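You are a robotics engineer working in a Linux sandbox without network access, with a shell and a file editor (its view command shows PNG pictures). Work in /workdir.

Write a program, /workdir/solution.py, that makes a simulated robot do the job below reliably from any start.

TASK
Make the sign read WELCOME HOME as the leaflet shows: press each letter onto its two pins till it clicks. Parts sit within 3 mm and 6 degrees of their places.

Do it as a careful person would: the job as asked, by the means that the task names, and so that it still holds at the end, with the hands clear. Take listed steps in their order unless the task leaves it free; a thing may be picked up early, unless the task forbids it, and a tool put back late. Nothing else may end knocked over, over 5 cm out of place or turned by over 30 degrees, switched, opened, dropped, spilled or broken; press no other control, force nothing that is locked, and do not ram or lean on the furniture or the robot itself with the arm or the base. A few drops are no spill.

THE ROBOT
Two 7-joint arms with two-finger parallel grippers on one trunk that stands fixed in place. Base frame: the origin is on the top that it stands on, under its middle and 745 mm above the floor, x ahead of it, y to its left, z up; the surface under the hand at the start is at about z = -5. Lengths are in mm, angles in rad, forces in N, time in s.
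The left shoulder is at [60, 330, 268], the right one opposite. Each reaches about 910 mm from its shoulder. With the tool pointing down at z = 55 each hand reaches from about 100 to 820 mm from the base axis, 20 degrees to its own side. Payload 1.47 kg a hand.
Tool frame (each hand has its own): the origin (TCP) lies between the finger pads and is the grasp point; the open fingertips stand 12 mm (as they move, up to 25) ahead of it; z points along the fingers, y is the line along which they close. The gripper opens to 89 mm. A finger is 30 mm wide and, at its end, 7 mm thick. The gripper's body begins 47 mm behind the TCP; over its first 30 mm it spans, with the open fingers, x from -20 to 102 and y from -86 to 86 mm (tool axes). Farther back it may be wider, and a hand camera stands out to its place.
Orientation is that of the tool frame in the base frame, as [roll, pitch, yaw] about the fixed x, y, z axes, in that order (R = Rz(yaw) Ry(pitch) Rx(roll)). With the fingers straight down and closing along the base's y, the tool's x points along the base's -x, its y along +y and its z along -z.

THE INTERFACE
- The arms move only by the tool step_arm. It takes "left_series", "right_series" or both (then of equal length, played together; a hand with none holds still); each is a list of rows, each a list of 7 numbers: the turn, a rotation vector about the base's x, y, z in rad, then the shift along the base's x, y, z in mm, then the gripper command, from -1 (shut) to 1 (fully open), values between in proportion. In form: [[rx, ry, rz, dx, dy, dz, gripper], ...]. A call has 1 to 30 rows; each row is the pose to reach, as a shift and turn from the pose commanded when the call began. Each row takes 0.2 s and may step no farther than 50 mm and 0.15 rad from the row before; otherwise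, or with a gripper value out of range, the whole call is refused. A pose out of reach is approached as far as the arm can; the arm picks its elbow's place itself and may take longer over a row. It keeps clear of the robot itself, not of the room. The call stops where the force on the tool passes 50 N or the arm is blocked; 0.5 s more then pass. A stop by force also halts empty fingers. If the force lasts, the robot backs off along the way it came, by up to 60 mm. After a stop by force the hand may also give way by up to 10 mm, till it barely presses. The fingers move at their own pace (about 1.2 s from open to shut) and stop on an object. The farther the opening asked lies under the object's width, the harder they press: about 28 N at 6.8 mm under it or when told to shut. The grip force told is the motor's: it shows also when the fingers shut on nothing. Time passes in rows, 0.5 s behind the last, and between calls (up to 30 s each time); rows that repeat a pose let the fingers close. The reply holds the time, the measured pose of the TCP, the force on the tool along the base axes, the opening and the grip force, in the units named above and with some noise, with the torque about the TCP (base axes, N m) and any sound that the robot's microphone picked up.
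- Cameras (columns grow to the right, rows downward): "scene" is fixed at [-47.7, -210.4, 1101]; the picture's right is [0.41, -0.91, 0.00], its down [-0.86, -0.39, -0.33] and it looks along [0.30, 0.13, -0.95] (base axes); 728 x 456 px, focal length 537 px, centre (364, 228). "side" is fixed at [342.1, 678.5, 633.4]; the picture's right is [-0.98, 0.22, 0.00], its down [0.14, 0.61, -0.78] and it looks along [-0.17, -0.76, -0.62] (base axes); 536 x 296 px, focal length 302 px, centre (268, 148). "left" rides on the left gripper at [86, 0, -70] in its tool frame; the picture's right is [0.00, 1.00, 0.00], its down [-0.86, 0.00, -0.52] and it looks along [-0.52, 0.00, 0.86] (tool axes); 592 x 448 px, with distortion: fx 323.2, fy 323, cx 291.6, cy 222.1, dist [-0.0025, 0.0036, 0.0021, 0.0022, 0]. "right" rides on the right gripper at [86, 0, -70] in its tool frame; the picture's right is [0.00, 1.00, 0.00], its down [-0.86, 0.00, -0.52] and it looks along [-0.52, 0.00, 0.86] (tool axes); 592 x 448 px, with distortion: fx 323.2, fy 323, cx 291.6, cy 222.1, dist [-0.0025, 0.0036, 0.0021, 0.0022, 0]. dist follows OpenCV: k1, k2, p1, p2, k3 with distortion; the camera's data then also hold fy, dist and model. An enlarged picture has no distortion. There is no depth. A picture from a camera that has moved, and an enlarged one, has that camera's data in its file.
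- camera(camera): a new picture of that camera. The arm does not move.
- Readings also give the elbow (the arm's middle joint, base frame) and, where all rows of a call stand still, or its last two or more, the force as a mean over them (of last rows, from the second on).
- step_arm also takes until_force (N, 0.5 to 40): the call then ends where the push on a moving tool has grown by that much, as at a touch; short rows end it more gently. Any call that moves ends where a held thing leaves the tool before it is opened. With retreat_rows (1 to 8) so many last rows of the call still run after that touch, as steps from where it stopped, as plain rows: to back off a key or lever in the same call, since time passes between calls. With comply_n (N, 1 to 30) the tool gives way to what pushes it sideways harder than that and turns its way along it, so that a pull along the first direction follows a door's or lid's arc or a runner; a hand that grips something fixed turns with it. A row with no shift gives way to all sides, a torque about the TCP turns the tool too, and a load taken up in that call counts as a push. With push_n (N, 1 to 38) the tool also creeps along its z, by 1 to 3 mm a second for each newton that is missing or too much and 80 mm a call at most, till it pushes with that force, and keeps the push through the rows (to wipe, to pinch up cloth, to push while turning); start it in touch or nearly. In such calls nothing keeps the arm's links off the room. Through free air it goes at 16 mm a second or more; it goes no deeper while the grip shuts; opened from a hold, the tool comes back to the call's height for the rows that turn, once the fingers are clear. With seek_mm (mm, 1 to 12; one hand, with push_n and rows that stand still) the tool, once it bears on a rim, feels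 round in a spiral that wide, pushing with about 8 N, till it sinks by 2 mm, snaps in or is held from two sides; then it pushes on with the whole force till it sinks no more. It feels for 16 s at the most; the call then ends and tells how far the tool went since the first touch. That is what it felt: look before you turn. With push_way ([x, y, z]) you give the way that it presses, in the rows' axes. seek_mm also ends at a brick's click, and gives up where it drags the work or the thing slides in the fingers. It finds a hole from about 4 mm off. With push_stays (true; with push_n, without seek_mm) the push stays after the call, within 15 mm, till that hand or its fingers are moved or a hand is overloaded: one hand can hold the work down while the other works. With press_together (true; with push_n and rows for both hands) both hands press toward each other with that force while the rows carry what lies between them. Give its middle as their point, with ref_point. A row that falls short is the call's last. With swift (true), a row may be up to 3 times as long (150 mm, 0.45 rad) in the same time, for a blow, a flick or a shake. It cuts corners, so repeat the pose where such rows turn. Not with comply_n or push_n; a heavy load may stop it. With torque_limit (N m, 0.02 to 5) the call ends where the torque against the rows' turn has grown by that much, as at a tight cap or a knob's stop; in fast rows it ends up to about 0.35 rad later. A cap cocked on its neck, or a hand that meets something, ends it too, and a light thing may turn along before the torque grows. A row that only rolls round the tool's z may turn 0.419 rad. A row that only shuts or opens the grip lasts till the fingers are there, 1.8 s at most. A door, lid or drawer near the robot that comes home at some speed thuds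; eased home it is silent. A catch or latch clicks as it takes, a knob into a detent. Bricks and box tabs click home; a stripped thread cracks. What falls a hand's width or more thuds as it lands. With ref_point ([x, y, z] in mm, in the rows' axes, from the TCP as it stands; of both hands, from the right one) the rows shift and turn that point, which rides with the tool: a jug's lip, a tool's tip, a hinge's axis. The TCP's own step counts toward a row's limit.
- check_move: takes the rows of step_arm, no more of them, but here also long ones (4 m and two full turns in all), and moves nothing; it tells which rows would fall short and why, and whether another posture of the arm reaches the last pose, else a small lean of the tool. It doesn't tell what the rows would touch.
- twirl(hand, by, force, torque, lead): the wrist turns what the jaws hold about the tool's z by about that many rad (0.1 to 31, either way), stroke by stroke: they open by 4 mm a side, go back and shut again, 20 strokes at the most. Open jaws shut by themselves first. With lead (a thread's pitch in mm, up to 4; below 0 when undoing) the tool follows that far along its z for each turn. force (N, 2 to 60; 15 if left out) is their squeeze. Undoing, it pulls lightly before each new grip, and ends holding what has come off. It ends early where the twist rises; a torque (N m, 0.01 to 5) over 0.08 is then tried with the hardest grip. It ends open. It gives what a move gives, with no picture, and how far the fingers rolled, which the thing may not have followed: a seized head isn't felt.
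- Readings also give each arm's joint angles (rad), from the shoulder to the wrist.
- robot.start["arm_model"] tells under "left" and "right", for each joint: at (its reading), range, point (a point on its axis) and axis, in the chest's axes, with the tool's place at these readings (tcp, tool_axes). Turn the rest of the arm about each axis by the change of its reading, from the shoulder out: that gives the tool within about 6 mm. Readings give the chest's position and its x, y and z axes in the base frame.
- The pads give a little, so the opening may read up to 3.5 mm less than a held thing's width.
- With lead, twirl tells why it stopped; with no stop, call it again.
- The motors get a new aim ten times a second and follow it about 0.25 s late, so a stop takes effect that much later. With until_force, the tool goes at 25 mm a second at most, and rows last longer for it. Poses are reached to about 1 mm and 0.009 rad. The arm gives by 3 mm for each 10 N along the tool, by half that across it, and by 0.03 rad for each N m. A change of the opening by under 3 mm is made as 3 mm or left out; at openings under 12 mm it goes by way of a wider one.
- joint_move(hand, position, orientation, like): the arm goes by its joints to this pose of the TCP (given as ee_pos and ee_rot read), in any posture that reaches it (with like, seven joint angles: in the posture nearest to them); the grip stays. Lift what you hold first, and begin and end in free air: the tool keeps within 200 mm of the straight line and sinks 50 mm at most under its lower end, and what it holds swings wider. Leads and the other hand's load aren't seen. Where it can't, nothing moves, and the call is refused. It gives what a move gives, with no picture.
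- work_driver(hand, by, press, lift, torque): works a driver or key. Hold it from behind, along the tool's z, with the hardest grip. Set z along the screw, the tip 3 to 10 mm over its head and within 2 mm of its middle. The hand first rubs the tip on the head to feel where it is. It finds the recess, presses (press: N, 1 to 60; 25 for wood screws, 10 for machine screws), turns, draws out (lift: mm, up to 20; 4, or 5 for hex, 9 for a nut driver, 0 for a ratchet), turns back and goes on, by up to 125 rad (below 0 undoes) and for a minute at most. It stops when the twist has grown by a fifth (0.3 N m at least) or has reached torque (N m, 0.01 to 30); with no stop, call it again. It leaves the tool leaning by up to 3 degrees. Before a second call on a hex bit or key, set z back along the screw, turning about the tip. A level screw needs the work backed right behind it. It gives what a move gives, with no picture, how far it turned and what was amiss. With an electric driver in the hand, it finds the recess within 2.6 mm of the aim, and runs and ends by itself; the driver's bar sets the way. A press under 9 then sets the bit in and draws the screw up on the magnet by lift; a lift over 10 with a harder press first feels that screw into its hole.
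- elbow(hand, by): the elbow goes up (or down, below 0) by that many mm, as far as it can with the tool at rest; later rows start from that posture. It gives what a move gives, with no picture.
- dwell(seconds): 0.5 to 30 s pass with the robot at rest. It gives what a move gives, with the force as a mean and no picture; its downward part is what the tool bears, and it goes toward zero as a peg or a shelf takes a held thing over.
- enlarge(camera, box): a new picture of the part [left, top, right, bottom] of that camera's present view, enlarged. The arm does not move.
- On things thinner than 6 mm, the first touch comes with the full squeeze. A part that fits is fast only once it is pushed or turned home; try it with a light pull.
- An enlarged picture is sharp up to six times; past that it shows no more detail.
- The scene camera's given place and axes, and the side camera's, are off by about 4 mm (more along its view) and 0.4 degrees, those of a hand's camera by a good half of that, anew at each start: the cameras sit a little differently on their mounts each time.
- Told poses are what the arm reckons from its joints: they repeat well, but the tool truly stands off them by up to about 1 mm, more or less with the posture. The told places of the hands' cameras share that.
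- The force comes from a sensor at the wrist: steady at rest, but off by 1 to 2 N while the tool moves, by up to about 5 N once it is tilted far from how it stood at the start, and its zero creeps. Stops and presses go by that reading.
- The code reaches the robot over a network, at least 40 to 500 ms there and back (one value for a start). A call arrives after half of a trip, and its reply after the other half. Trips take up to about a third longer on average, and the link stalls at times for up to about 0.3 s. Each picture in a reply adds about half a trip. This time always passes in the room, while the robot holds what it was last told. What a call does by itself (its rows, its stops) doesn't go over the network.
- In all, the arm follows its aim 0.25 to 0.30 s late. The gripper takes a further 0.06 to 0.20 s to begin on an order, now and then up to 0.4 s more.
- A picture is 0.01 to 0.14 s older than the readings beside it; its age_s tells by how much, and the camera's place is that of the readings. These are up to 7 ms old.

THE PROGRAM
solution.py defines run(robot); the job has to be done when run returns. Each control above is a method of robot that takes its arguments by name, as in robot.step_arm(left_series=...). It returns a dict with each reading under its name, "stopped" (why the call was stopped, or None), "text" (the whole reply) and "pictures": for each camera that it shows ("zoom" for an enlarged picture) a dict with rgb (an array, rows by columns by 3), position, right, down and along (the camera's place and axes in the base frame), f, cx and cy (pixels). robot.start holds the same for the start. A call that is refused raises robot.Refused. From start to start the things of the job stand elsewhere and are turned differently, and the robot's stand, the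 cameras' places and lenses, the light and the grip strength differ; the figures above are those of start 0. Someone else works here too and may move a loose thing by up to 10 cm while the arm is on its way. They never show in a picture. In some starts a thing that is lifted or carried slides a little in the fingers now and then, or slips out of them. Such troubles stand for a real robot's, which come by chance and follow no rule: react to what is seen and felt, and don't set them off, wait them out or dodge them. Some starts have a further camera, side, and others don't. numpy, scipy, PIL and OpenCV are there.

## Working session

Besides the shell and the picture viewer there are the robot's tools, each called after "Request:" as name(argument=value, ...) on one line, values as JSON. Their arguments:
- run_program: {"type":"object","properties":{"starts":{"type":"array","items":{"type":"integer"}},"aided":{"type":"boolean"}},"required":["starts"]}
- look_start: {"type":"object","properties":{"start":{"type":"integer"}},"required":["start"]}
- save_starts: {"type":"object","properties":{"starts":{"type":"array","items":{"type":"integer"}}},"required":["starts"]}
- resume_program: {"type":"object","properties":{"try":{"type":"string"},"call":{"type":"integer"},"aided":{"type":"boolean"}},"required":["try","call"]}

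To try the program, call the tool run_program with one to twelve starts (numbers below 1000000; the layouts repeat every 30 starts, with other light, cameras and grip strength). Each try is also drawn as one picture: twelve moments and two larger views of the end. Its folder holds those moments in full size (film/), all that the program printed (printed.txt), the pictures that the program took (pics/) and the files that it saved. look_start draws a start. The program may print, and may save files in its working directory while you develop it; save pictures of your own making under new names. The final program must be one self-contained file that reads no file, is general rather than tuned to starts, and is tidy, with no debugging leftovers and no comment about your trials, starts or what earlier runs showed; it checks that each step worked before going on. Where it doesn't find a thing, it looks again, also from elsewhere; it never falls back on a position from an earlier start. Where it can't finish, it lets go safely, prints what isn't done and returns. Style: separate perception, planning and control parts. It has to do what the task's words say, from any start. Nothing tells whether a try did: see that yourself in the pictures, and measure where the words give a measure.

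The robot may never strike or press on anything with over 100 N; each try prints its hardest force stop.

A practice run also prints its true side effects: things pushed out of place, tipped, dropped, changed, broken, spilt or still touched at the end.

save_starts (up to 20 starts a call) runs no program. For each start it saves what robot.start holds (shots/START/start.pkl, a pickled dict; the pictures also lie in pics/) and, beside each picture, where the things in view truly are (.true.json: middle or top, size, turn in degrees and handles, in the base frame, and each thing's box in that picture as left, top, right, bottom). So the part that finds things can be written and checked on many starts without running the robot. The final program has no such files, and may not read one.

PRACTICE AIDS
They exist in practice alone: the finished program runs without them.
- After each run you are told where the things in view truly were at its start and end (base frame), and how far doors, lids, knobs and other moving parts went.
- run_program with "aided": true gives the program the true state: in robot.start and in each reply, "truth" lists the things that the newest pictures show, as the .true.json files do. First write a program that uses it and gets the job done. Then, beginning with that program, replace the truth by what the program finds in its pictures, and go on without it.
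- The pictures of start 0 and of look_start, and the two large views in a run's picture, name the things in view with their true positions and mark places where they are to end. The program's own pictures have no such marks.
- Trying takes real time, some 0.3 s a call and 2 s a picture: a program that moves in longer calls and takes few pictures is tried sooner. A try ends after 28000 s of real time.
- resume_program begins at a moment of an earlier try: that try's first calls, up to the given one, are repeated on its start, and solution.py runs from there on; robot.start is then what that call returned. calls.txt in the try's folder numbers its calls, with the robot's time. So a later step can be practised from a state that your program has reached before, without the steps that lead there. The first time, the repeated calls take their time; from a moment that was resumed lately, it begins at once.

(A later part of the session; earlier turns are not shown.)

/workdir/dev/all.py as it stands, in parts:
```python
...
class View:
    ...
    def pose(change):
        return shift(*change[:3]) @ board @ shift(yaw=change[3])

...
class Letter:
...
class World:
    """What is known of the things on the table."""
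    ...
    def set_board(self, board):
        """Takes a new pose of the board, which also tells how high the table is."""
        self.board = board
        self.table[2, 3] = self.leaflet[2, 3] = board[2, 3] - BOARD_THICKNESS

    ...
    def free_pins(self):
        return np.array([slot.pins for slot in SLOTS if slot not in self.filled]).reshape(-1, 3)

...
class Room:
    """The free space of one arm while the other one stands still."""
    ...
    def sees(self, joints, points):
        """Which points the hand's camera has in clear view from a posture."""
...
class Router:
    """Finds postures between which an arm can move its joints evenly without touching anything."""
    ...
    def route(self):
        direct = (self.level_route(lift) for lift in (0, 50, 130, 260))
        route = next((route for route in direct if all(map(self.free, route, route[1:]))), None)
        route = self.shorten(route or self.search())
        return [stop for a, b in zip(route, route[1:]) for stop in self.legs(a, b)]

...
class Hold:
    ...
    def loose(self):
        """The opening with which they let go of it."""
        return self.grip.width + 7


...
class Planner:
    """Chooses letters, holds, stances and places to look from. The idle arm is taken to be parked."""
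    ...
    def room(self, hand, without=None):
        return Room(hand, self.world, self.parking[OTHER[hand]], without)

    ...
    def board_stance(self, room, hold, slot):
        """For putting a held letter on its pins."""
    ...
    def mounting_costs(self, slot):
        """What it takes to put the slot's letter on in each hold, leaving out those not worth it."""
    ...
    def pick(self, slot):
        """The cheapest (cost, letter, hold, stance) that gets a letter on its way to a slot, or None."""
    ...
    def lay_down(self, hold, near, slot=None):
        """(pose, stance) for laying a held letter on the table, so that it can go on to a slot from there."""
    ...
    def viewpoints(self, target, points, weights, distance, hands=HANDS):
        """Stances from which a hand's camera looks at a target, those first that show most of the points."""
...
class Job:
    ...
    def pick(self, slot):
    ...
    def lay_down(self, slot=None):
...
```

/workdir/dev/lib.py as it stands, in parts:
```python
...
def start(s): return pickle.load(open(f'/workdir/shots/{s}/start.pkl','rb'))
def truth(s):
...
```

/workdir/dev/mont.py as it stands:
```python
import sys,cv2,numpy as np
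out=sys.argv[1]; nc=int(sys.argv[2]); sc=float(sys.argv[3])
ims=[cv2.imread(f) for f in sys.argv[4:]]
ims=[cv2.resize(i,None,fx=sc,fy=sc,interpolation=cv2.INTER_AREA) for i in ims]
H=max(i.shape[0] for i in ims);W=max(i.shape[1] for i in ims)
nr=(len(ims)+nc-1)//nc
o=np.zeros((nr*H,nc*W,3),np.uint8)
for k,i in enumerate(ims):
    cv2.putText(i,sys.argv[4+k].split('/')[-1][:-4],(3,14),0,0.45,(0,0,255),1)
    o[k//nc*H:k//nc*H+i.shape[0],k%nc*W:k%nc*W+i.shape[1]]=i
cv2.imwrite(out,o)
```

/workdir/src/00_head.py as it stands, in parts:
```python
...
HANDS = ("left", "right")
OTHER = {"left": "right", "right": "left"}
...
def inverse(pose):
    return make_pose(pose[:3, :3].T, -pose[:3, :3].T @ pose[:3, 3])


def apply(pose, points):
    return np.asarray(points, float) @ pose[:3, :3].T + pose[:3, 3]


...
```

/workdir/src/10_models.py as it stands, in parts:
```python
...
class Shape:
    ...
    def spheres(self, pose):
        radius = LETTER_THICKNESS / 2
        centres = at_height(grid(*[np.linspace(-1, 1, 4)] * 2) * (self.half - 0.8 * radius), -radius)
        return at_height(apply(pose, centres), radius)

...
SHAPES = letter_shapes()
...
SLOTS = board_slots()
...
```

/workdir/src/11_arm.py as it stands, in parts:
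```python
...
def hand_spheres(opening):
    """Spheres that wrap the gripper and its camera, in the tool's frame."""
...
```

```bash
            riding = np.r_[riding, self.load.shape.spheres(inverse(self.load.tool))]
        for _ in range(4):
            if np.abs(arms.joints(hand) - goal).max() < 0.02:
                return
            room = Room(hand, self.world, arms.joints(OTHER[hand]))
            for stop in Router(room, riding, arms.joints(hand), goal).route():
                arms.go_by_joints(hand, stop)
                self.check_load()
                if np.abs(arms.joints(hand) - stop).max() > 0.25:
                    break
            else:
                return
        raise Trouble("the arm does not take the posture asked")

    def park(self, hand):
        if np.abs(self.arms.joints(hand) - self.planner.parking[hand]).max() > 0.1:
            self.move(hand, self.planner.parking[hand])

    def go_to(self, stance):
        self.park(OTHER[stance.hand])
        self.move(stance.hand, stance.joints)

    def check_load(self):
        if self.load and self.arms.opening(self.load.hand) < self.load.grip.width - 8:
            raise Trouble("it slipped out of the fingers")

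    # Looking

    def survey_board(self, hands=HANDS):
        pins = apply(self.world.board, self.world.free_pins())
        for stance in self.planner.viewpoints(pins.mean(0), pins, np.ones(len(pins)), 270, hands)[:4]:
            self.go_to(stance)
            if self.eyes.locate_board(stance.hand):
                return
        raise Trouble("the board's pins are not to be seen")

    def search(self, shape, near):
        """Looks over what is unseen of the table, nearest parts first, till such a letter shows."""
        world = self.world
        for fresh in (False, True):
            if fresh:
                world.unseen[:] = True
                for hand in HANDS:
                    self.park(hand)
                self.eyes.look("scene")
            for _ in range(14):
                if any(letter.shape is shape for letter in world.loose):
                    return
                cells = world.cells[world.unseen]
                if not len(cells):
                    break
                weights = np.exp(-np.linalg.norm(cells - near, axis=1) / 200)
                spacing = np.linalg.norm(cells[:, None] - cells, axis=2)
                target = cells[(np.exp(-(spacing / 100) ** 2) @ weights).argmax()]
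                print('search', shape.name, len(cells), target)  #DBG
                for stance in self.planner.viewpoints(target, cells, weights, 300)[:1]:
                    self.go_to(stance)
                    self.arms.set_fingers(stance.hand, FULL_OPENING)
                    self.eyes.look(stance.hand)
                world.unseen &= np.linalg.norm(world.cells - target, axis=1) > 45
        raise Trouble("no such letter is to be seen")

    def look_closer(self, letter):
        spot = letter.pose[:3, 3]
        for stance in self.planner.viewpoints(spot, spot[None], np.ones(1), 220)[:1]:
            self.go_to(stance)
            self.arms.set_fingers(stance.hand, FULL_OPENING)
            self.eyes.look(stance.hand)
        letter.detail = max(letter.detail, 1.0)

    def measure_load(self):
        """Sees how the letter lies in the fingers now; returns the picture."""
        load = self.load
        view = self.eyes.close_up(load.hand)
        self.check_load()
        tool = self.arms.tool(load.hand)
        pose, support = find_held_letter(view, load.shape, tool, tool @ inverse(load.tool))
        print('  held', round(support, 2), (load.tool @ inverse(tool) @ pose)[:3, 3], np.degrees(turn_between(np.eye(4), load.tool @ inverse(tool) @ pose)), 'w', self.arms.opening(load.hand))  #DBG
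        if support < 0.55:
            raise Trouble("it does not show in the fingers")
        self.load = replace(load, tool=inverse(pose) @ tool)
        return view

    # Handling letters

    def pick(self, slot):
        world, planner, arms = self.world, self.planner, self.arms
        for _ in range(8):
            self.search(slot.shape, world.board[:3, 3])
            plan = planner.pick(slot)
            vague = [letter for letter in world.loose if letter.shape is slot.shape and letter.detail < 1.0]
            if not plan and vague:
                self.look_closer(vague[0])
                continue
            if not plan:
                raise Trouble("the fingers cannot get round it")
            cost, letter, hold, stance = plan
            print(' pick', letter.pose[:3, 3], round(np.degrees(yaw_of(letter.pose))), hold.hand, hold.grip, 'lean', round(tilt_of(hold.tool), 1), 'play', hold.play, 'cost', round(cost, 1), round(stance.cost, 1))  #DBG
            if arms.asked[hold.hand] > hold.wide:
                arms.set_fingers(hold.hand, hold.wide)
            try:
                self.go_to(stance)
                arms.set_fingers(hold.hand, hold.wide)
                self.eyes.look(hold.hand)
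                for seen in world.loose:
                    pose = seen.shape.nearest_fit(seen.pose, letter.pose)
                    if seen.shape is slot.shape and apart(pose, letter.pose) < 20 and angle_between(pose, letter.pose) < 0.2:
                        print('  seen', seen is letter, pose[:3, 3], round(seen.support, 2), round(tilt_of(pose), 3))  #DBG
                        stance = planner.table_stance(planner.room(hold.hand, seen), hold, pose, hold.wide, arms.joints(hold.hand))
                        if stance:
                            return self.grasp(seen, hold, stance)
            except Trouble:
                planner.shun(hold)
                raise
        raise Trouble("it does not stay where it was seen")

    def grasp(self, letter, hold, stance):
        arms, hand = self.arms, hold.hand
        above, halfway, down = stance.poses
        arms.glide(hand, halfway, 1.2)
        short = arms.feel_toward(hand, down, self.TOUCH_FORCE, 4.0)
        if short < 4.0:
            arms.set_fingers(hand, arms.SHUT)
            print('  grip', arms.opening(hand), hold.grip.width, arms.reading[hand + '_finger_force'], 'F', arms.reading[hand + '_wrist_force'], 'off', arms.way_to(hand, down)[3:])  #DBG
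            if abs(arms.opening(hand) - hold.grip.width) < 3.5:
                self.load = hold
                self.world.loose.remove(letter)
            else:
                arms.set_fingers(hand, hold.wide)
        arms.glide(hand, above)
        self.check_load()
        if not self.load:
            raise Trouble("the fingers did not get hold of it")

    def lay_down(self, slot=None):
        arms, hand = self.arms, self.load.hand
        pose, stance = self.planner.lay_down(self.load, arms.tool(hand)[:3, 3], slot)
        print(' lay', pose[:3, 3], round(stance.cost, 1))  #DBG
        self.go_to(stance)
        self.measure_load()
        tool = pose @ self.load.tool
        arms.glide(hand, shift(z=22) @ tool)
        if arms.feel_toward(hand, shift(z=-4) @ tool, 3.0) > 9:
            arms.glide(hand, stance.poses[0])
            self.world.unseen |= np.linalg.norm(self.world.cells - pose[:3, 3], axis=1) < 70
            raise Trouble("something lies where it was to go")
        arms.set_fingers(hand, self.load.loose)
        self.world.loose.append(Letter(self.load.shape, pose, detail=1.0))
        self.load = None
        arms.glide(hand, arms.tool(hand) @ shift(z=-self.planner.CARRY_HEIGHT))

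    def mount(self, slot, stance):
        """Lines the held letter up with its pins, slides it onto them and presses it home."""
        arms, hand = self.arms, stance.hand
        print(' mount', round(stance.cost, 1))  #DBG
        self.go_to(stance)
        seat = self.eyes.locate_seat(self.measure_load(), slot)
        if seat is None:
            raise Trouble("its pins are not where they were")
        tool = slot.shape.nearest_fit(seat, arms.tool(hand) @ inverse(self.load.tool)) @ self.load.tool
        entry = shift(z=self.planner.ENTRY_HEIGHT) @ tool
        arms.glide(hand, entry)
        arms.glide(hand, shift(z=PIN_HEIGHT + 3.5) @ tool, 0.4)
        print('  above', arms.way_to(hand, tool) * (57, 57, 57, 1, 1, 1))  #DBG
        arms.sounds = ""
        short = arms.feel_toward(hand, shift(z=-3) @ tool, self.TOUCH_FORCE, 2.0)
        print('  down', arms.way_to(hand, tool)[3:], arms.reading[hand + '_wrist_force'])  #DBG
        if short > 7.5:
            arms.glide(hand, entry)
            raise Trouble("it bears on top of its pins")
        arms.feel_toward(hand, shift(z=-16) @ arms.tool(hand), self.GRIP_PRESS, 1.5, **PRESS_OPT)
        print('  pressed', arms.way_to(hand, tool)[3:], arms.reading[hand + '_wrist_force'], bool(arms.reading['stopped']))  #DBG
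        arms.set_fingers(hand, self.load.loose)
        self.load = None
        self.world.filled.append(slot)
        arms.glide(hand, shift(z=36) @ arms.tool(hand))
        if not arms.clicked():
            self.press(slot)

    def press(self, slot):
        print('  NO CLICK')  #DBG

    def fill(self, slot):
        for _ in range(10):
            try:
                if not self.load:
                    self.pick(slot)
                stance = self.planner.board_stance(self.planner.room(self.load.hand), self.load, slot)
                if stance and stance.cost < min(self.planner.mounting_costs(slot).values()) + self.planner.REGRIP_COST:
                    return self.mount(slot, stance)
                self.lay_down(slot)
            except Trouble as trouble:
                print(f"{slot.shape.name}: {trouble}")
                if self.load and self.arms.opening(self.load.hand) < self.load.grip.width - 8:
                    hand, self.load = self.load.hand, None
                    self.arms.set_fingers(hand, FULL_OPENING)
                    self.eyes.look(hand)
        raise Trouble("too many tries")


def run(robot):
    job = Job(robot)
    job.survey_board()
    job.eyes.locate_leaflet()
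    print('board', job.world.board[:3, 3], np.degrees(yaw_of(job.world.board)), 'leaflet', job.world.leaflet[:3, 3], [l.shape.name for l in job.world.loose])  #DBG
    for slot in SLOTS:
        print('SLOT', slot.shape.name, job.arms.reading['time_s'])  #DBG
        job.fill(slot)
E
cat > build.sh <<'E'
#!/bin/bash
# build.sh [final]
cd /workdir
if [ "$1" = final ]; then cat src/*.py | grep -v '#DBG' > solution.py; else (cat src/*.py; echo; cat dev/extra.py) > solution.py; fi
python3 -m py_compile solution.py; wc -l solution.py
E
chmod +x build.sh; cat > dev/extra.py <<'E'
np.set_printoptions(precision=2,suppress=True,linewidth=200)
PRESS_OPT={}
E
./build.sh; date
```

```text
1636 solution.py
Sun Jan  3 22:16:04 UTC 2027
```

```bash
cd /workdir/dev; cat > t8.py <<'E'
# dry planning with the true layout
from lib import *
TT=pickle.load(open('tables.pkl','rb'))
for s in map(int,sys.argv[1:]):
    t=truth(s);d=start(s);w=World(TT[s].copy(),t['leaflet'],t['board']);w.set_board(t['board']);w.unseen[:]=False
    w.loose=[Letter(SHAPES[n],P,1,2) for n,P in t['letters']];Q={h:np.array(d[h+'_joint angles']) for h in HANDS}
    t0=time.time();p=Planner(w,Q);out=[];tr=0;nr=0;legs=0
    S=Router.search
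    def cnt(self):
        global nr;nr+=1;return S(self)
    Router.search=cnt
    def move(h,q,op,load=None):
        global tr,legs
        if abs(Q[h]-q).max()<.02:return
        r=hand_spheres(op);t1=time.time()
        if load:r=np.r_[r,load.shape.spheres(inverse(load.tool))]
        try: legs+=len(Router(Room(h,w,Q[OTHER[h]]),r,Q[h],q).route())
        except Trouble: out.append('NOROUTE')
        Q[h]=q;tr+=time.time()-t1
    def go(st,op,load=None): move(OTHER[st.hand],p.parking[OTHER[st.hand]],60);move(st.hand,st.joints,op,load)
    pins=apply(w.board,w.free_pins());st=p.viewpoints(pins.mean(0),pins,np.ones(22),270)[0];go(st,88.9);out.append(f'v{p.room(st.hand).sees(st.joints,pins).sum()}')
    for k in SLOTS:
        o=k.shape.name
        try:
          for it in range(4):
            pl=p.pick(k)
            if not pl: o+='-NONE' if any(l.shape is k.shape for l in w.loose) else '-hidden';break
            c,l,h,st=pl;o+=f' {h.hand[0]}{st.cost:.0f}'+(f'/h{h.cost:.1f}' if h.cost>1 else '');go(st,h.wide);w.loose.remove(l)
            st=p.board_stance(p.room(h.hand),h,k)
            if st and st.cost<min(p.mounting_costs(k).values())+p.REGRIP_COST: go(st,h.grip.width,h);o+=f'>{st.cost:.0f}';break
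            P,st=p.lay_down(h,l.pose[:3,3],k);go(st,h.grip.width,h);w.loose.append(Letter(k.shape,P,1,2));o+=f'_LAY{st.cost:.0f}'
        except Trouble as e:o+=' TROUBLE '+str(e)
        w.filled.append(k);out.append(o)
    Router.search=S
    print(s,f'{time.time()-t0:.0f}s route {tr:.0f}s rrt {nr} legs {legs} |',', '.join(out),flush=True)
E
export OMP_NUM_THREADS=1 OPENBLAS_NUM_THREADS=1; (timeout 500 python3 t8.py $(seq 0 14) > a.txt 2>&1 & timeout 500 python3 t8.py $(seq 15 29) > b.txt 2>&1; wait); cat a.txt b.txt
```

```text
0 26s route 2s rrt 3 legs 62 | v22, W r5>0, E l0>0, L r1>0, C l0>0, O l0>0, M l2>0, E l3/h1.5>0, H r0>1, O r5/h2.3>1, M r1>2, E r2/h1.5>3
1 17s route 2s rrt 4 legs 42 | v22, W l0>0, E r1>0, L l0>1, C l0>2, O l0>3, M r0>2, E l5>4, H l0>0, O l0>0, M l5>1, E-hidden
2 22s route 3s rrt 4 legs 60 | v22, W r5/h3.2>0, E r0>0, L l1>0, C l5>0, O l0>0, M r0>0, E l3>0, H r0>0, O r2>1, M r2>1, E l6>0
3 28s route 2s rrt 0 legs 46 | v22, W-NONE, E r0>0, L r6>0, C r0/h1.5>0, O l0>0, M l0>1, E r1>0, H r1/h4.3_LAY0 l0>0, O l1>1, M r6>1, E l2/h1.5>0
4 20s route 2s rrt 2 legs 49 | v22, W r0>0, E r2>0, L r1>0, C r0>0, O r1>1, M l0>1, E l4>0, H r0>0, O l5>0, M r0>1, E l5>0
5 15s route 2s rrt 0 legs 45 | v22, W r0>0, E l0>0, L r0>1, C l1>0, O r0>0, M r0>1, E r0>0, H r0>0, O r4>0, M r5>1, E l0>0
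6 20s route 2s rrt 3 legs 45 | v22, W r0>0, E r0>0, L l5>1, C l0>1, O r0>0, M l1>1, E l0>0, H l0>0, O r5/h1.5>0, M r0>2, E r1/h1.5>2
7 24s route 2s rrt 0 legs 52 | v22, W l0>1, E l5>1, L r0>0, C l0>0, O l0>0, M r0>1, E r6>0, H l5>2, O r1>0, M l1>1, E l6>1
8 20s route 2s rrt 2 legs 50 | v22, W r5/h2.5>2, E l0>0, L r2/h1.5>1, C l1>0, O l0>0, M l0>1, E r0>0, H l0>0, O r4>0, M r0>1, E r0>0
9 24s route 5s rrt 6 legs 47 | v22, W r0>0, E r1>0, L r0>0, C l2>1, O r0>0, M r0>1, E r1>0, H l2>0, O l3>1, M r0>1, E l3>0
10 21s route 2s rrt 0 legs 43 | v22, W l0>0, E r0>0, L r0>0, C l0>0, O l2>0, M l0/h1.5>1, E l2>0, H r1/h1.5>0, O l3/h2.3>1, M l4>1, E l0/h2.3>1
11 33s route 2s rrt 1 legs 56 | v22, W r0>0, E r0>0, L r0>1, C l0>0, O l1>0, M r0>2, E r2>2, H l0>0, O r6_LAY0 l0>0, M l1/h2.5>0, E r4/h1.5>4
12 19s route 2s rrt 2 legs 41 | v22, W r1>0, E r0>0, L r0>0, C r0>0, O l1/h1.5>0, M r0>1, E r0>0, H r0>0, O l5>0, M l1>1, E l0>1
13 36s route 5s rrt 7 legs 60 | v22, W r2>0, E r4/h1.5>0, L l2>1, C l4>0, O r1>0, M l1/h1.5>1, E r6>2, H l0>1, O-hidden, M l0/h2.5>1, E l5>1
14 18s route 2s rrt 1 legs 48 | v22, W r4>0, E r0>0, L r1>0, C r0>0, O r0>0, M l0>0, E r0>1, H l0>0, O r5>0, M r1>2, E l0>0
15 15s route 2s rrt 0 legs 48 | v22, W r0>0, E l0>0, L r0>0, C r0>0, O l0>0, M l0>1, E r0>0, H l5>0, O r1>1, M r0>3, E r2/h1.5>2
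16 19s route 2s rrt 1 legs 46 | v22, W r1>2, E l0>0, L r0>1, C r0>0, O l0>0, M l0>1, E r2/h1.5>1, H r1>0, O r5>0, M l0>0, E r3>1
17 21s route 2s rrt 1 legs 51 | v22, W r2>0, E l0>0, L r0>0, C r0>0, O l5>0, M r0>1, E l1>0, H l5>0, O r5/h2.3>1, M l0>1, E l5>1
18 18s route 2s rrt 2 legs 49 | v22, W r0>0, E r0>0, L l0>0, C l5>0, O l2>0, M r0>0, E l4>0, H l0>1, O l0/h1.5>0, M r1>0, E r2/h1.5>1
19 16s route 2s rrt 3 legs 46 | v22, W r2>0, E r0>0, L r0>0, C r0>0, O l0>0, M r0>0, E r1>0, H r0>0, O r0>0, M r1>1, E l5>1
20 19s route 2s rrt 3 legs 46 | v22, W r5>0, E r0>0, L r0>0, C r0>0, O r1/h1.5>1, M r0>1, E l0>0, H r2>0, O r4>0, M r0/h2.5>0, E l0/h2.3>1
21 27s route 3s rrt 4 legs 64 | v22, W r4>0, E r0>0, L r0>0, C l2>0, O r0>0, M r0>0, E r0>0, H r0>0, O l0>0, M l0>1, E r5/h4.3_LAY1 l0>0
22 16s route 2s rrt 0 legs 50 | v22, W r1>0, E l0>0, L l0>0, C r0>0, O r0>0, M l0>1, E r0>0, H l0>1, O r4>0, M r0>1, E l4>0
23 19s route 2s rrt 1 legs 51 | v22, W r0>0, E r0>0, L l0>0, C l0>0, O r1>0, M r0>1, E l0>0, H r2/h1.5>0, O l0>1, M r5>1, E l1/h1.5>0
24 22s route 2s rrt 3 legs 43 | v22, W r4>0, E r2>0, L r0>0, C r1>0, O r0>0, M r2/h1.5>1, E l6>1, H l0>1, O r0>1, M l5>1, E-hidden
25 28s route 2s rrt 3 legs 44 | v22, W r3>5, E l0/h1.5>0, L l0>1, C l0>0, O l0>0, M r2>1, E r0>0, H l1>0, O l4>0, M r5>1, E r2>0
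26 17s route 2s rrt 1 legs 53 | v22, W r4>0, E r0>0, L r4>0, C l0>0, O r0>0, M l0>1, E l0>0, H r0>0, O r0>0, M r5>3, E r1>2
27 21s route 2s rrt 0 legs 45 | v22, W r2>0, E r0>0, L r0>0, C l0>0, O r0>0, M l0>1, E r0>0, H r2>0, O l0>0, M r1>3, E l6>0
28 35s route 10s rrt 3 legs 62 | v22, W r0>0, E l0>0, L r0>0, C l6>0, O l0>0, M l0>1, E l4>0, H r0>0, O l0>0, M r5/h1.5>1, E r6>2
29 18s route 2s rrt 0 legs 48 | v22, W r4>0, E l1>0, L r0>0, C l4>0, O r0>0, M l0>1, E r1>1, H r1>0, O r0>0, M r1>1, E r0>1
```

Request:
run_program(starts=[22,5])

```text
start 22: the program crashed; ended at 329 s after 212 calls; force stops 1, the hardest at 60 N; side effects: wl o4 is still touched; picture: runs/008_start22/film.png
truly, at the start (base frame, mm): sign board middle [305.0, -66.0, 5.0], turned -89.0 degrees; wooden w letter middle [319.0, -515.0, 0.0], turned 141.0 degrees; wooden e letter middle [110.0, -87.0, 0.0], turned 157.0 degrees; wooden l letter middle [440.0, -256.0, 0.0], turned -17.0 degrees; wooden c letter middle [409.0, 227.0, 0.0], turned -26.0 degrees; wooden o letter middle [240.0, -423.0, 0.0], turned 98.0 degrees; wooden m letter middle [527.0, 168.0, 0.0], turned -8.0 degrees; wooden e letter middle [352.0, -427.0, 0.0], turned 15.0 degrees; wooden h letter middle [529.0, 330.0, 0.0], turned -7.0 degrees; wooden o letter middle [267.0, 215.0, 0.0], turned 71.0 degrees; wooden m letter middle [544.0, -413.0, 0.0], turned 86.0 degrees; wooden e letter middle [246.0, 395.0, 0.0], turned -77.0 degrees; sign leaflet middle [597.0, -124.0, 124.0], turned -93.0 degrees
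truly, at the end (base frame, mm): sign board middle [305.0, -66.0, 5.0], turned -89.0 degrees; wooden w letter middle [344.0, 96.0, 16.0], turned -89.0 degrees; wooden e letter middle [345.0, 36.0, 16.0], turned -89.0 degrees; wooden l letter middle [346.0, -12.0, 16.0], turned -89.0 degrees; wooden c letter middle [347.0, -64.0, 16.0], turned -89.0 degrees; wooden o letter middle [240.0, -422.0, 52.0], turned 98.0 degrees; wooden m letter middle [527.0, 168.0, 0.0], turned -8.0 degrees; wooden e letter middle [352.0, -427.0, 0.0], turned 15.0 degrees; wooden h letter middle [529.0, 330.0, 0.0], turned -7.0 degrees; wooden o letter middle [361.0, -156.0, 21.0], turned 109.0 degrees; wooden m letter middle [544.0, -413.0, 0.0], turned 86.0 degrees; wooden e letter middle [246.0, 395.0, 0.0], turned -77.0 degrees
0 cost 0.9 0.0
   jm right [275. 210.  73.] [ 1.2   0.55 -0.02  1.75  0.01  0.84 -0.05] off 0.01 dq 2.36 t 282.2
  seen False [266.09 214.17   6.01] 0.9 0.004
  grip 50.0 49.4 27.7 F [0.0, 0.3, 0.1] off [-0.04  0.09  0.12]
 mount 0.2
   jm right [ 348. -167.   69.] [ 0.52 -0.15 -0.    2.73 -0.    0.56 -1.08] off 0.01 dq 1.05 t 294.0
  held 0.92 [ 0.71 -0.02  0.22] [ 0.39  0.57 -0.31] w 50.0
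  seat 3 3 miss [0.01 0.05] moved [-0.24 -2.    0.3 ] -0.28
  STOP 297.6 stopped in row 4 (right hand): the held thing left the tool; the commanded pose is now the measured one
  STOP 301.5 stopped in row 1 (right hand): the force on the tool passed its limit at 60 N (the readings are from after the stop); the commanded pose is now the measured one
O: stopped in row 1 (right hand): the force on the tool passed its limit at 60 N (the readings are from after the stop); the commanded pose is now the measured one
 pick [ 239.6  -422.05    5.96] -82 right Grip(x=0, y=0, across=False, width=49.4, cost=0.0, in_notch=False) lean 0.0 play 14.0 cost 5.3 4.5
   jm right [ 491. -273.  141.] [-0.69 -0.2   0.65  2.69 -1.27 -0.09 -0.38] off 0.03 dq 1.28 t 309.2
   jm right [ 240. -422.   68.] [-1.94 -0.37  1.22  2.71 -2.55 -0.65  0.2 ] off 0.02 dq 1.29 t 311.8
  seen False [ 239.71 -422.91    5.96] 1.0 0.003
  grip 50.0 49.4 27.2 F [0.0, 0.0, 0.3] off [-0.36  0.69 -0.02]
 mount 0.2
O: the robot refused a move: it found no way there; nothing moved
 mount 0.2
O: the robot refused a move: it found no way there; nothing moved
 mount 0.2
O: the robot refused a move: it found no way there; nothing moved
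 mount 0.2
O: the robot refused a move: it found no way there; nothing moved
 mount 0.2
O: the robot refused a move: it found no way there; nothing moved
 mount 0.2
O: the robot refused a move: it found no way there; nothing moved
 mount 0.2
O: the robot refused a move: it found no way there; nothing moved
 mount 0.2
O: the robot refused a move: it found no way there; nothing moved
 mount 0.2
O: the robot refused a move: it found no way there; nothing moved
Traceback (most recent call last):
  File "solution.py", line 1633, in run
    job.fill(slot)
    ~~~~~~~~^^^^^^
  File "solution.py", line 1623, in fill
    raise Trouble("too many tries")
<run_path>.Trouble: too many tries

start 5: the program crashed; ended at 360 s after 254 calls; force stops 0; side effects: wl c3 is still touched; picture: runs/008_start5/film.png
truly, at the start (base frame, mm): sign board middle [370.0, -126.0, 7.0], turned -89.0 degrees; wooden w letter middle [334.0, -486.0, 2.0], turned -30.0 degrees; wooden e letter middle [448.0, 158.0, 2.0], turned 67.0 degrees; wooden l letter middle [462.0, -414.0, 2.0], turned -60.0 degrees; wooden c letter middle [341.0, 384.0, 2.0], turned 130.0 degrees; wooden o letter middle [213.0, -399.0, 2.0], turned 71.0 degrees; wooden m letter middle [209.0, -16.0, 2.0], turned -56.0 degrees; wooden e letter middle [260.0, -625.0, 2.0], turned 170.0 degrees; wooden h letter middle [267.0, 181.0, 2.0], turned -147.0 degrees; wooden o letter middle [199.0, 94.0, 2.0], turned -44.0 degrees; wooden m letter middle [133.0, -464.0, 2.0], turned -82.0 degrees; wooden e letter middle [416.0, 300.0, 2.0], turned -178.0 degrees; sign leaflet middle [603.0, -163.0, 127.0], turned -95.0 degrees
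truly, at the end (base frame, mm): sign board middle [370.0, -126.0, 7.0], turned -89.0 degrees; wooden w letter middle [408.0, 36.0, 18.0], turned -89.0 degrees; wooden e letter middle [410.0, -24.0, 19.0], turned -89.0 degrees; wooden l letter middle [411.0, -72.0, 19.0], turned -88.0 degrees; wooden c letter middle [412.0, -124.0, 37.0], turned -89.0 degrees; wooden o letter middle [213.0, -399.0, 2.0], turned 71.0 degrees; wooden m letter middle [209.0, -16.0, 2.0], turned -56.0 degrees; wooden e letter middle [260.0, -625.0, 2.0], turned 170.0 degrees; wooden h letter middle [267.0, 181.0, 2.0], turned -147.0 degrees; wooden o letter middle [199.0, 94.0, 2.0], turned -44.0 degrees; wooden m letter middle [133.0, -464.0, 2.0], turned -82.0 degrees; wooden e letter middle [416.0, 300.0, 2.0], turned -178.0 degrees; sign leaflet middle [603.0, -163.0, 127.0], turned -95.0 degrees
1  0.92  2.52] off 0.02 dq 0.22 t 297.2
  held 0.72 [-0.23  0.18 -0.31] [ 0.01  0.06 -0.02] w 50.2
  seat 4 4 miss [0.26 0.23] moved [ 0.02 -0.03  0.09] 0.03
  above [ -0.05  -0.03   0.09   0.63   0.46 -13.91]
  down [ 0.63  0.16 -8.91] [-0.5, 0.4, -0.2]
C: it bears on top of its pins
 mount 0.1
   jm left [ 423. -165.   72.] [ 0.95  0.66 -0.02  1.57  0.01  0.92  2.52] off 0.02 dq 0.22 t 308.6
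  held 0.7 [-0.41 -0.17 -0.13] [0.04 0.1  0.09] w 50.2
  seat 4 4 miss [0.22 0.2 ] moved [ 0.05  0.56 -0.08] 0.02
  above [  0.02   0.3   -0.03  -0.03   0.23 -13.66]
  down [ 0.17  0.03 -8.36] [-0.6, 0.5, -0.1]
C: it bears on top of its pins
 mount 0.0
   jm left [ 423. -164.   72.] [ 0.95  0.66 -0.01  1.57  0.    0.92  2.52] off 0.03 dq 0.21 t 317.3
  held 0.74 [0.18 0.37 0.19] [-0.04 -0.07 -0.1 ] w 50.2
  seat 5 5 miss [0.3  0.19] moved [-0.01 -0.34 -0.18] -0.07
  above [  0.04  -0.38  -0.12  -0.12   0.26 -13.73]
  down [-0.42  0.26 -9.53] [-0.4, 1.0, 0.1]
C: it bears on top of its pins
 mount 0.0
   jm left [ 423. -165.   71.] [ 0.95  0.66 -0.02  1.57  0.    0.92  2.52] off 0.01 dq 0.22 t 328.4
  held 0.73 [-0.08 -0.26 -0.13] [-0.01 -0.09 -0.09] w 50.2
  seat 4 4 miss [0.22 0.19] moved [0.04 0.12 0.02] 0.06
  above [  0.02  -0.39   0.43  -0.23  -0.22 -13.67]
  down [ 0.27 -0.32 -9.07] [-0.3, 0.3, -0.1]
C: it bears on top of its pins
 mount 0.1
   jm left [ 423. -165.   72.] [ 0.96  0.66 -0.02  1.57  0.01  0.92  2.52] off 0.0 dq 0.22 t 339.9
  held 0.69 [-0.07 -0.02  0.04] [0.05 0.09 0.23] w 50.2
  seat 4 4 miss [0.24 0.19] moved [-0.17  0.15 -0.09] 0.01
  above [ -0.07  -0.23  -0.42   0.25   0.38 -13.1 ]
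  down [-0.15 -0.42 -8.3 ] [-0.2, 0.3, -0.3]
C: it bears on top of its pins
 mount 0.0
   jm left [ 423. -165.   71.] [ 0.95  0.66 -0.01  1.57  0.    0.92  2.52] off 0.01 dq 0.21 t 351.4
  held 0.75 [ 0.24  0.12 -0.02] [ 0.02 -0.12 -0.19] w 50.2
  seat 5 5 miss [0.26 0.19] moved [ 0.11 -0.39 -0.02] -0.04
  above [ -0.41  -0.1   -0.15   0.34  -0.09 -13.3 ]
  down [ 0.64 -0.29 -7.9 ] [-0.2, 0.8, -0.4]
C: it bears on top of its pins
Traceback (most recent call last):
  File "solution.py", line 1633, in run
    job.fill(slot)
    ~~~~~~~~^^^^^^
  File "solution.py", line 1623, in fill
    raise Trouble("too many tries")
<run_path>.Trouble: too many tries
```

```bash
cd /workdir; ls runs; head -75 runs/008_start22/printed.txt | cut -c1-220
```

```text
003_start0
004_start22
005_start22
006_start22
007_start22
008_start22
008_start5
   jm right [ 151. -563.  300.] [-1.2  -0.81  0.    2.49  0.    1.46 -0.  ] off 0.04 dq 2.54 t 7.6
   jm left [363. -66. 178.] [ 0.92  0.15  0.    2.01 -0.    0.98  0.95] off 0.05 dq 3.38 t 12.4
locate 22 22
board [305.89 -66.39   8.74] -89.32712769524939 leaflet [ 598.49 -124.42   -7.26] ['E', 'E', 'L', 'M', 'M', 'C', 'H', 'O', 'O', 'E', 'W']
SLOT W 12.4
 pick [ 323.88 -519.79   11.46] 141 right Grip(x=0, y=-5.5, across=False, width=38.5, cost=0.0, in_notch=True) lean 0.0 play 14.0 cost 2.2 0.9
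   jm left [435. 383. 271.] [-0.12 -0.33 -0.02  2.25  0.    1.22  0.47] off 0.01 dq 1.08 t 17.9
   jm left [151. 563. 300.] [-1.2  -0.81  0.    2.49  0.    1.46 -0.  ] off 0.03 dq 1.09 t 20.8
   jm right [ 327. -515.   75.] [-0.1  -0.22 -0.54  2.75 -0.2   0.59  0.22] off 0.01 dq 1.06 t 23.0
  seen False [ 318.46 -514.16    6.5 ] 0.98 0.004
 pick [ 318.46 -514.16    6.5 ] 141 right Grip(x=-18.6, y=0, across=False, width=49.4, cost=1.0, in_notch=False) lean 0.0 play 14.0 cost 2.7 0.0
   jm right [ 333. -526.   69.] [-0.62 -0.13 -0.01  2.72  0.    0.55  0.05] off 0.01 dq 0.51 t 26.5
  seen False [ 318.62 -514.24    6.41] 0.98 0.003
  grip 50.0 49.4 27.5 F [-0.3, 0.0, 0.3] off [ 0.18 -0.02  0.45]
 mount 0.1
   jm right [ 467. -275.   96.] [ 0.12  0.02  0.01  2.44 -0.01  0.69 -0.31] off 0.3 dq 0.72 t 37.1
   jm right [360.  46.  71.] [ 0.86  0.27  0.03  2.19 -0.01  0.68 -0.68] off 0.03 dq 1.04 t 39.3
  held 0.66 [ 0.54  0.05 -0.14] [ 0.04 -1.06 -0.69] w 50.0
  seat 7 7 miss [0.12 0.06] moved [-1.99  2.49 -1.31] 0.21
  above [  0.13   0.25   0.08   0.36   0.27 -13.17]
  down [0.06 0.47 0.43] [-0.5, 0.1, 1.2]
  heard snap
  pressed [ 0.06 -0.23  3.23] [-0.9, 0.2, 0.6] True
SLOT E 56.1
 pick [113.48 -86.98   9.15] 156 left Grip(x=-4, y=0, across=False, width=49.4, cost=0.0, in_notch=False) lean 0.0 play 14.0 cost 0.6 0.0
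   jm right [ 467. -376.  229.] [-0.16 -0.2   0.06  2.25 -0.03  1.08 -0.28] off 0.01 dq 1.04 t 61.2
   jm right [ 151. -563.  300.] [-1.2  -0.81  0.    2.49  0.    1.46 -0.  ] off 0.04 dq 1.05 t 64.1
   jm left [418. 288. 207.] [ 0.12 -0.35  0.    2.45 -0.01  1.04  0.52] off 0.01 dq 1.29 t 66.8
   jm left [117. -89.  71.] [ 1.41  0.12  0.03  2.41 -0.01  0.62  1.02] off 0.04 dq 1.3 t 69.2
  seen False [110.1  -87.88   8.06] 1.0 0.001
  grip 50.0 49.4 28.0 F [0.3, 0.1, 0.4] off [-0.43 -0.08 -0.03]
 mount 0.0
   jm left [345.   1.  69.] [ 0.83  0.15  0.03  2.36 -0.01  0.62  2.45] off 0.01 dq 1.4 t 79.8
  held 0.66 [ 0.83  0.33 -4.32] [ 0.04  1.46 -0.19] w 50.0
  seat 7 7 miss [0.15 0.12] moved [ 1.38 -0.67  0.12] -0.26
  above [  0.26  -0.16   0.29   0.43   0.15 -13.35]
  down [ 0.03  0.05 -0.65] [0.3, 0.9, 1.0]
  heard snap
  pressed [0.03 1.15 6.45] [-7.5, 5.3, 22.1] False
SLOT L 97.0
 pick [ 438.11 -256.      9.98] -17 left Grip(x=-5, y=0, across=False, width=49.4, cost=0.0, in_notch=False) lean 0.0 play 14.0 cost 0.7 0.1
   jm left [ 433. -254.   72.] [ 0.99  0.98  0.03  1.01 -0.03  1.15 -2.43] off 0.06 dq 4.77 t 103.7
  seen False [ 439.04 -256.03    7.66] 1.0 0.004
  grip 50.0 49.4 27.4 F [0.6, -0.3, 2.1] off [-0.85  0.21 -1.04]
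 mount 0.0
   jm left [346. -59.  70.] [ 0.92  0.28  0.02  2.18 -0.01  0.68  2.52] off 0.03 dq 4.93 t 119.5
  held 0.65 [-0.36  0.62 -1.69] [-0.65  0.11 -0.76] w 50.0
  seat 9 9 miss [0.1  0.15] moved [ 0.56 -0.88  0.06] -0.06
  above [  0.41  -0.26  -0.17   0.04   0.18 -13.61]
  down [-0.26  0.28 -8.61] [-0.2, 0.4, 0.3]
L: it bears on top of its pins
 mount 0.1
   jm left [347. -59.  71.] [ 0.92  0.28  0.02  2.19 -0.02  0.67  2.55] off 0.03 dq 0.16 t 128.4
  held 0.64 [-0.06 -0.25 -0.61] [-0.17  0.05 -0.05] w 50.0
  seat 10 10 miss [0.12 0.16] moved [-0.06  0.06 -0.2 ] -0.01
  above [  0.06  -0.1   -0.41   0.09   0.39 -12.61]
  down [ 0.09  0.09 -8.51] [0.1, 0.3, 0.7]
L: it bears on top of its pins
 mount 0.0
   jm left [346. -59.  72.] [ 0.93  0.27  0.01  2.19 -0.02  0.67  2.55] off 0.02 dq 0.16 t 140.4
  held 0.66 [0.08 0.28 0.5 ] [ 0.06 -0.24  0.06] w 50.0
  seat 10 10 miss [0.11 0.15] moved [ 0.11 -0.12  0.38] 0.0
  above [  0.06   0.42  -0.01   0.53   0.71 -13.61]
  down [-0.07  0.41 -8.91] [-0.5, 0.5, 0.2]
L: it bears on top of its pins
 mount 0.0
   jm left [346. -59.  72.] [ 0.94  0.28  0.01  2.19 -0.02  0.67  2.55] off 0.01 dq 0.16 t 152.2
  held 0.66 [-0.1   0.02  0.02] [0.   0.02 0.  ] w 50.0
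  seat 10 10 miss [0.11 0.2 ] moved [ 0.12  0.02 -0.1 ] 0.01
  above [ -0.06   0.13   0.16  -0.17  -0.07 -14.03]
  down [ 0.33  0.13 -8.43] [0.1, 0.1, 0.5]
L: it bears on top of its pins
 mount 0.0
   jm left [347. -59.  71.] [ 0.93  0.28  0.01  2.19 -0.02  0.67  2.55] off 0.01 dq 0.16 t 163.5
  held 0.65 [ 0.16 -0.11 -0.33] [ 0.04  0.05 -0.06] w 50.0
```

```bash
cd /workdir; for r in 008_start22 008_start5; do grep -E "SLOT|held|down|pressed|heard|CLICK|grip " runs/$r/printed.txt | cut -c1-110 | head -42; done; ls runs/008_start22/pics | tr '\n' ' '; cat runs/008_start22/pics/*zoom.json | head -c 700; python3 dev/mont.py dev/m.png 3 0.9 $(ls runs/008_start22/pics/*zoom.png | head -3) $(ls runs/008_start5/pics/*zoom.png | sed -n '1p;2p;$p')
```

```text
SLOT W 12.4
  grip 50.0 49.4 27.5 F [-0.3, 0.0, 0.3] off [ 0.18 -0.02  0.45]
  held 0.66 [ 0.54  0.05 -0.14] [ 0.04 -1.06 -0.69] w 50.0
  down [0.06 0.47 0.43] [-0.5, 0.1, 1.2]
  heard snap
  pressed [ 0.06 -0.23  3.23] [-0.9, 0.2, 0.6] True
SLOT E 56.1
  grip 50.0 49.4 28.0 F [0.3, 0.1, 0.4] off [-0.43 -0.08 -0.03]
  held 0.66 [ 0.83  0.33 -4.32] [ 0.04  1.46 -0.19] w 50.0
  down [ 0.03  0.05 -0.65] [0.3, 0.9, 1.0]
  heard snap
  pressed [0.03 1.15 6.45] [-7.5, 5.3, 22.1] False
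SLOT L 97.0
  grip 50.0 49.4 27.4 F [0.6, -0.3, 2.1] off [-0.85  0.21 -1.04]
  held 0.65 [-0.36  0.62 -1.69] [-0.65  0.11 -0.76] w 50.0
  down [-0.26  0.28 -8.61] [-0.2, 0.4, 0.3]
  held 0.64 [-0.06 -0.25 -0.61] [-0.17  0.05 -0.05] w 50.0
  down [ 0.09  0.09 -8.51] [0.1, 0.3, 0.7]
  held 0.66 [0.08 0.28 0.5 ] [ 0.06 -0.24  0.06] w 50.0
  down [-0.07  0.41 -8.91] [-0.5, 0.5, 0.2]
  held 0.66 [-0.1   0.02  0.02] [0.   0.02 0.  ] w 50.0
  down [ 0.33  0.13 -8.43] [0.1, 0.1, 0.5]
  held 0.65 [ 0.16 -0.11 -0.33] [ 0.04  0.05 -0.06] w 50.0
  down [ 0.39 -0.02 -8.04] [-0.4, 0.2, 0.5]
  held 0.66 [-0.03 -0.21  0.03] [-0.09 -0.08  0.11] w 50.0
  down [ 0.77  0.02 -7.7 ] [-0.2, 0.2, 0.7]
  held 0.65 [-0.11  0.38  0.19] [ 0.21 -0.04  0.14] w 50.0
  down [ 0.35 -0.25 -0.46] [0.2, 0.5, 1.0]
  heard snap
  pressed [0.45 0.95 4.84] [1.9, -1.9, -0.3] True
SLOT C 200.9
  grip 50.0 49.4 28.3 F [0.2, 0.3, 0.0] off [-0.45 -0.23 -0.15]
  held 0.81 [-0.6  -0.4  -0.38] [ 0.13  0.31 -0.47] w 50.0
  down [-0.07 -0.07 -7.84] [-0.3, -0.1, 0.1]
  held 0.8 [-0.08  0.07 -0.33] [-0.23  0.2   0.27] w 50.0
  down [ 0.04 -0.31 -7.11] [-0.1, 0.1, -0.1]
  held 0.76 [-0.19  0.26  0.39] [-0.05 -0.11  0.11] w 50.0
  down [-0.19  0.05 -7.81] [-0.2, 0.1, 0.3]
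  held 0.75 [ 0.03  0.02 -0.11] [ 0.11  0.07 -0.06] w 50.0
  down [-0.18 -0.06 -0.44] [-0.2, 0.2, 0.4]
  heard snap
  pressed [ 0.32 -0.26  2.26] [-0.7, 0.0, 0.8] True
SLOT W 14.3
  grip 38.9 38.5 28.0 F [0.0, 0.2, 0.7] off [ 0.47 -0.45 -0.39]
  held 0.72 [-0.31  0.1  -1.53] [-0.77  0.75  0.38] w 38.9
  down [ 0.46 -0.52 -6.81] [-0.2, 0.3, 0.5]
  held 0.71 [ 0.17  0.11 -0.11] [ 0.06  0.03 -0.11] w 38.9
  down [ 0.21 -0.2  -6.97] [-0.4, -0.1, 0.1]
  held 0.72 [ 0.46 -0.47  0.3 ] [-0.17  0.05  0.08] w 38.9
  down [-0.02  0.26 -8.05] [-0.8, -0.2, 0.2]
  held 0.71 [-0.53  0.52 -0.26] [ 0.27  0.05 -0.06] w 38.9
  down [ 0.11 -0.07 -0.34] [0.2, 0.1, 1.5]
  heard snap
  pressed [ 0.21 -0.87  3.86] [0.6, 2.2, 0.3] True
SLOT E 80.0
  grip 50.2 49.4 27.4 F [0.0, 0.1, 0.3] off [-0.95  1.    0.48]
  held 0.67 [ 0.98  0.2  -5.22] [ 0.    1.9  -0.31] w 50.2
  down [-0.03  0.03 -7.66] [-0.3, 0.3, 0.1]
  held 0.63 [-0.6  -0.12  0.33] [0.03 0.09 0.07] w 50.2
  down [ 0.17 -0.11 -7.72] [-0.1, 0.1, -0.2]
  held 0.64 [0.43 0.38 0.16] [-0.1   0.12 -0.01] w 50.2
  down [ 0.33  0.   -7.67] [-0.2, 0.2, -0.2]
  held 0.63 [-0.17 -0.4  -0.09] [ 0.07 -0.08  0.07] w 50.2
  down [ 0.27 -0.26 -7.97] [-0.2, 0.0, 0.0]
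  held 0.71 [ 0.94 -0.12 -1.07] [-0.31 -0.85 -0.33] w 50.2
  down [ 0.46  0.59 -0.16] [-0.1, -0.7, 0.8]
  pressed [0.06 1.99 5.94] [-7.2, 3.2, 20.3] False
  NO CLICK
SLOT L 164.6
  grip 34.0 33.4 28.2 F [0.2, 0.2, 0.2] off [0.09 0.1  0.44]
  held 0.54 [ 0.11  1.47 -3.7 ] [-4.45  0.1  -0.12] w 34.0
  held 0.55 [ 0.12  1.36 -3.8 ] [-4.45  0.1  -0.12] w 34.0
  down [-0.02 -0.14 -6.89] [0.2, 0.1, 0.1]
  held 0.6 [-0.15  0.44  0.34] [ 0.3   0.01 -0.03] w 34.0
  down [-0.41  0.22 -7.4 ] [0.0, 0.0, 0.2]
  held 0.6 [-0.1  -0.3   0.06] [ 0.33  0.15 -0.01] w 34.0
  down [-0.34 -0.47 -3.71] [0.0, -0.6, 1.3]
  pressed [-0.54 -0.17 -3.51] [-0.7, -1.1, 2.1] True
  NO CLICK
SLOT C 232.2
  grip 50.2 49.4 27.1 F [0.0, 0.0, 0.1] off [-0.68 -0.18 -0.04]
  held 0.7 [ 0.65  0.14 -0.13] [-0.1  -0.7   0.04] w 50.2
  down [ 0.1  -0.24 -8.65] [-0.3, 0.1, -0.3]
  held 0.72 [ 0.23 -0.17 -0.11] [ 0.07 -0.03 -0.12] w 50.2
000_left.json 000_left.png 000_right.json 000_right.png 000_scene.json 000_scene.png 000_side.json 000_side.png 004_left.json 004_left.png 012_right.json 012_right.png 015_right.json 015_right.png 026_zoom.json 026_zoom.png 046_left.json 046_left.png 055_zoom.json 055_zoom.png 071_left.json 071_left.png 080_zoom.json 080_zoom.png 088_zoom.json 088_zoom.png 100_zoom.json 100_zoom.png 111_zoom.json 111_zoom.png 122_zoom.json 122_zoom.png 133_zoom.json 133_zoom.png 142_zoom.json 142_zoom.png 160_right.json 160_right.png 168_zoom.json 168_zoom.png 179_zoom.json 179_zoom.png 190_zoom.json 190_zoom.png 202_zoom.json 202_zoom.png 216_right.json 216_right.png 223_zoom.json 223_zoom.png 231_right.json 231_right.png 235_right.json 235_right.png {"position": [358.4, 129.8, 141.5], "right": [0.9999, 0.0104, 0.0027], "down": [0.0075, -0.8567, 0.5158], "along": [0.0076, -0.5158, -0.8567], "f": 381.4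, "cx": 292.5, "cy": 264.3, "age_s": 0.112}{"position": [344.5, 85.9, 140.3], "right": [0.9999, 0.0115, 0.0035], "down": [0.0079, -0.8558, 0.5172], "along": [0.009, -0.5171, -0.8559], "f": 381.4, "cx": 292.5, "cy": 264.3, "age_s": 0.124}{"position": [346.9, 26.4, 140.4], "right": [1.0, 0.0073, 0.0005], "down": [0.006, -0.8552, 0.5183], "along": [0.0042, -0.5183, -0.8552], "f": 381.4, "cx": 292.5, "cy": 264.3, "age_s": 0.101}{"position": [344.3, 26.2, 141.1], "right": [0.9997, 0.0227, 0.0124], "down": [0.0129, -0.8536, 0.5208], "along": [0.02
```

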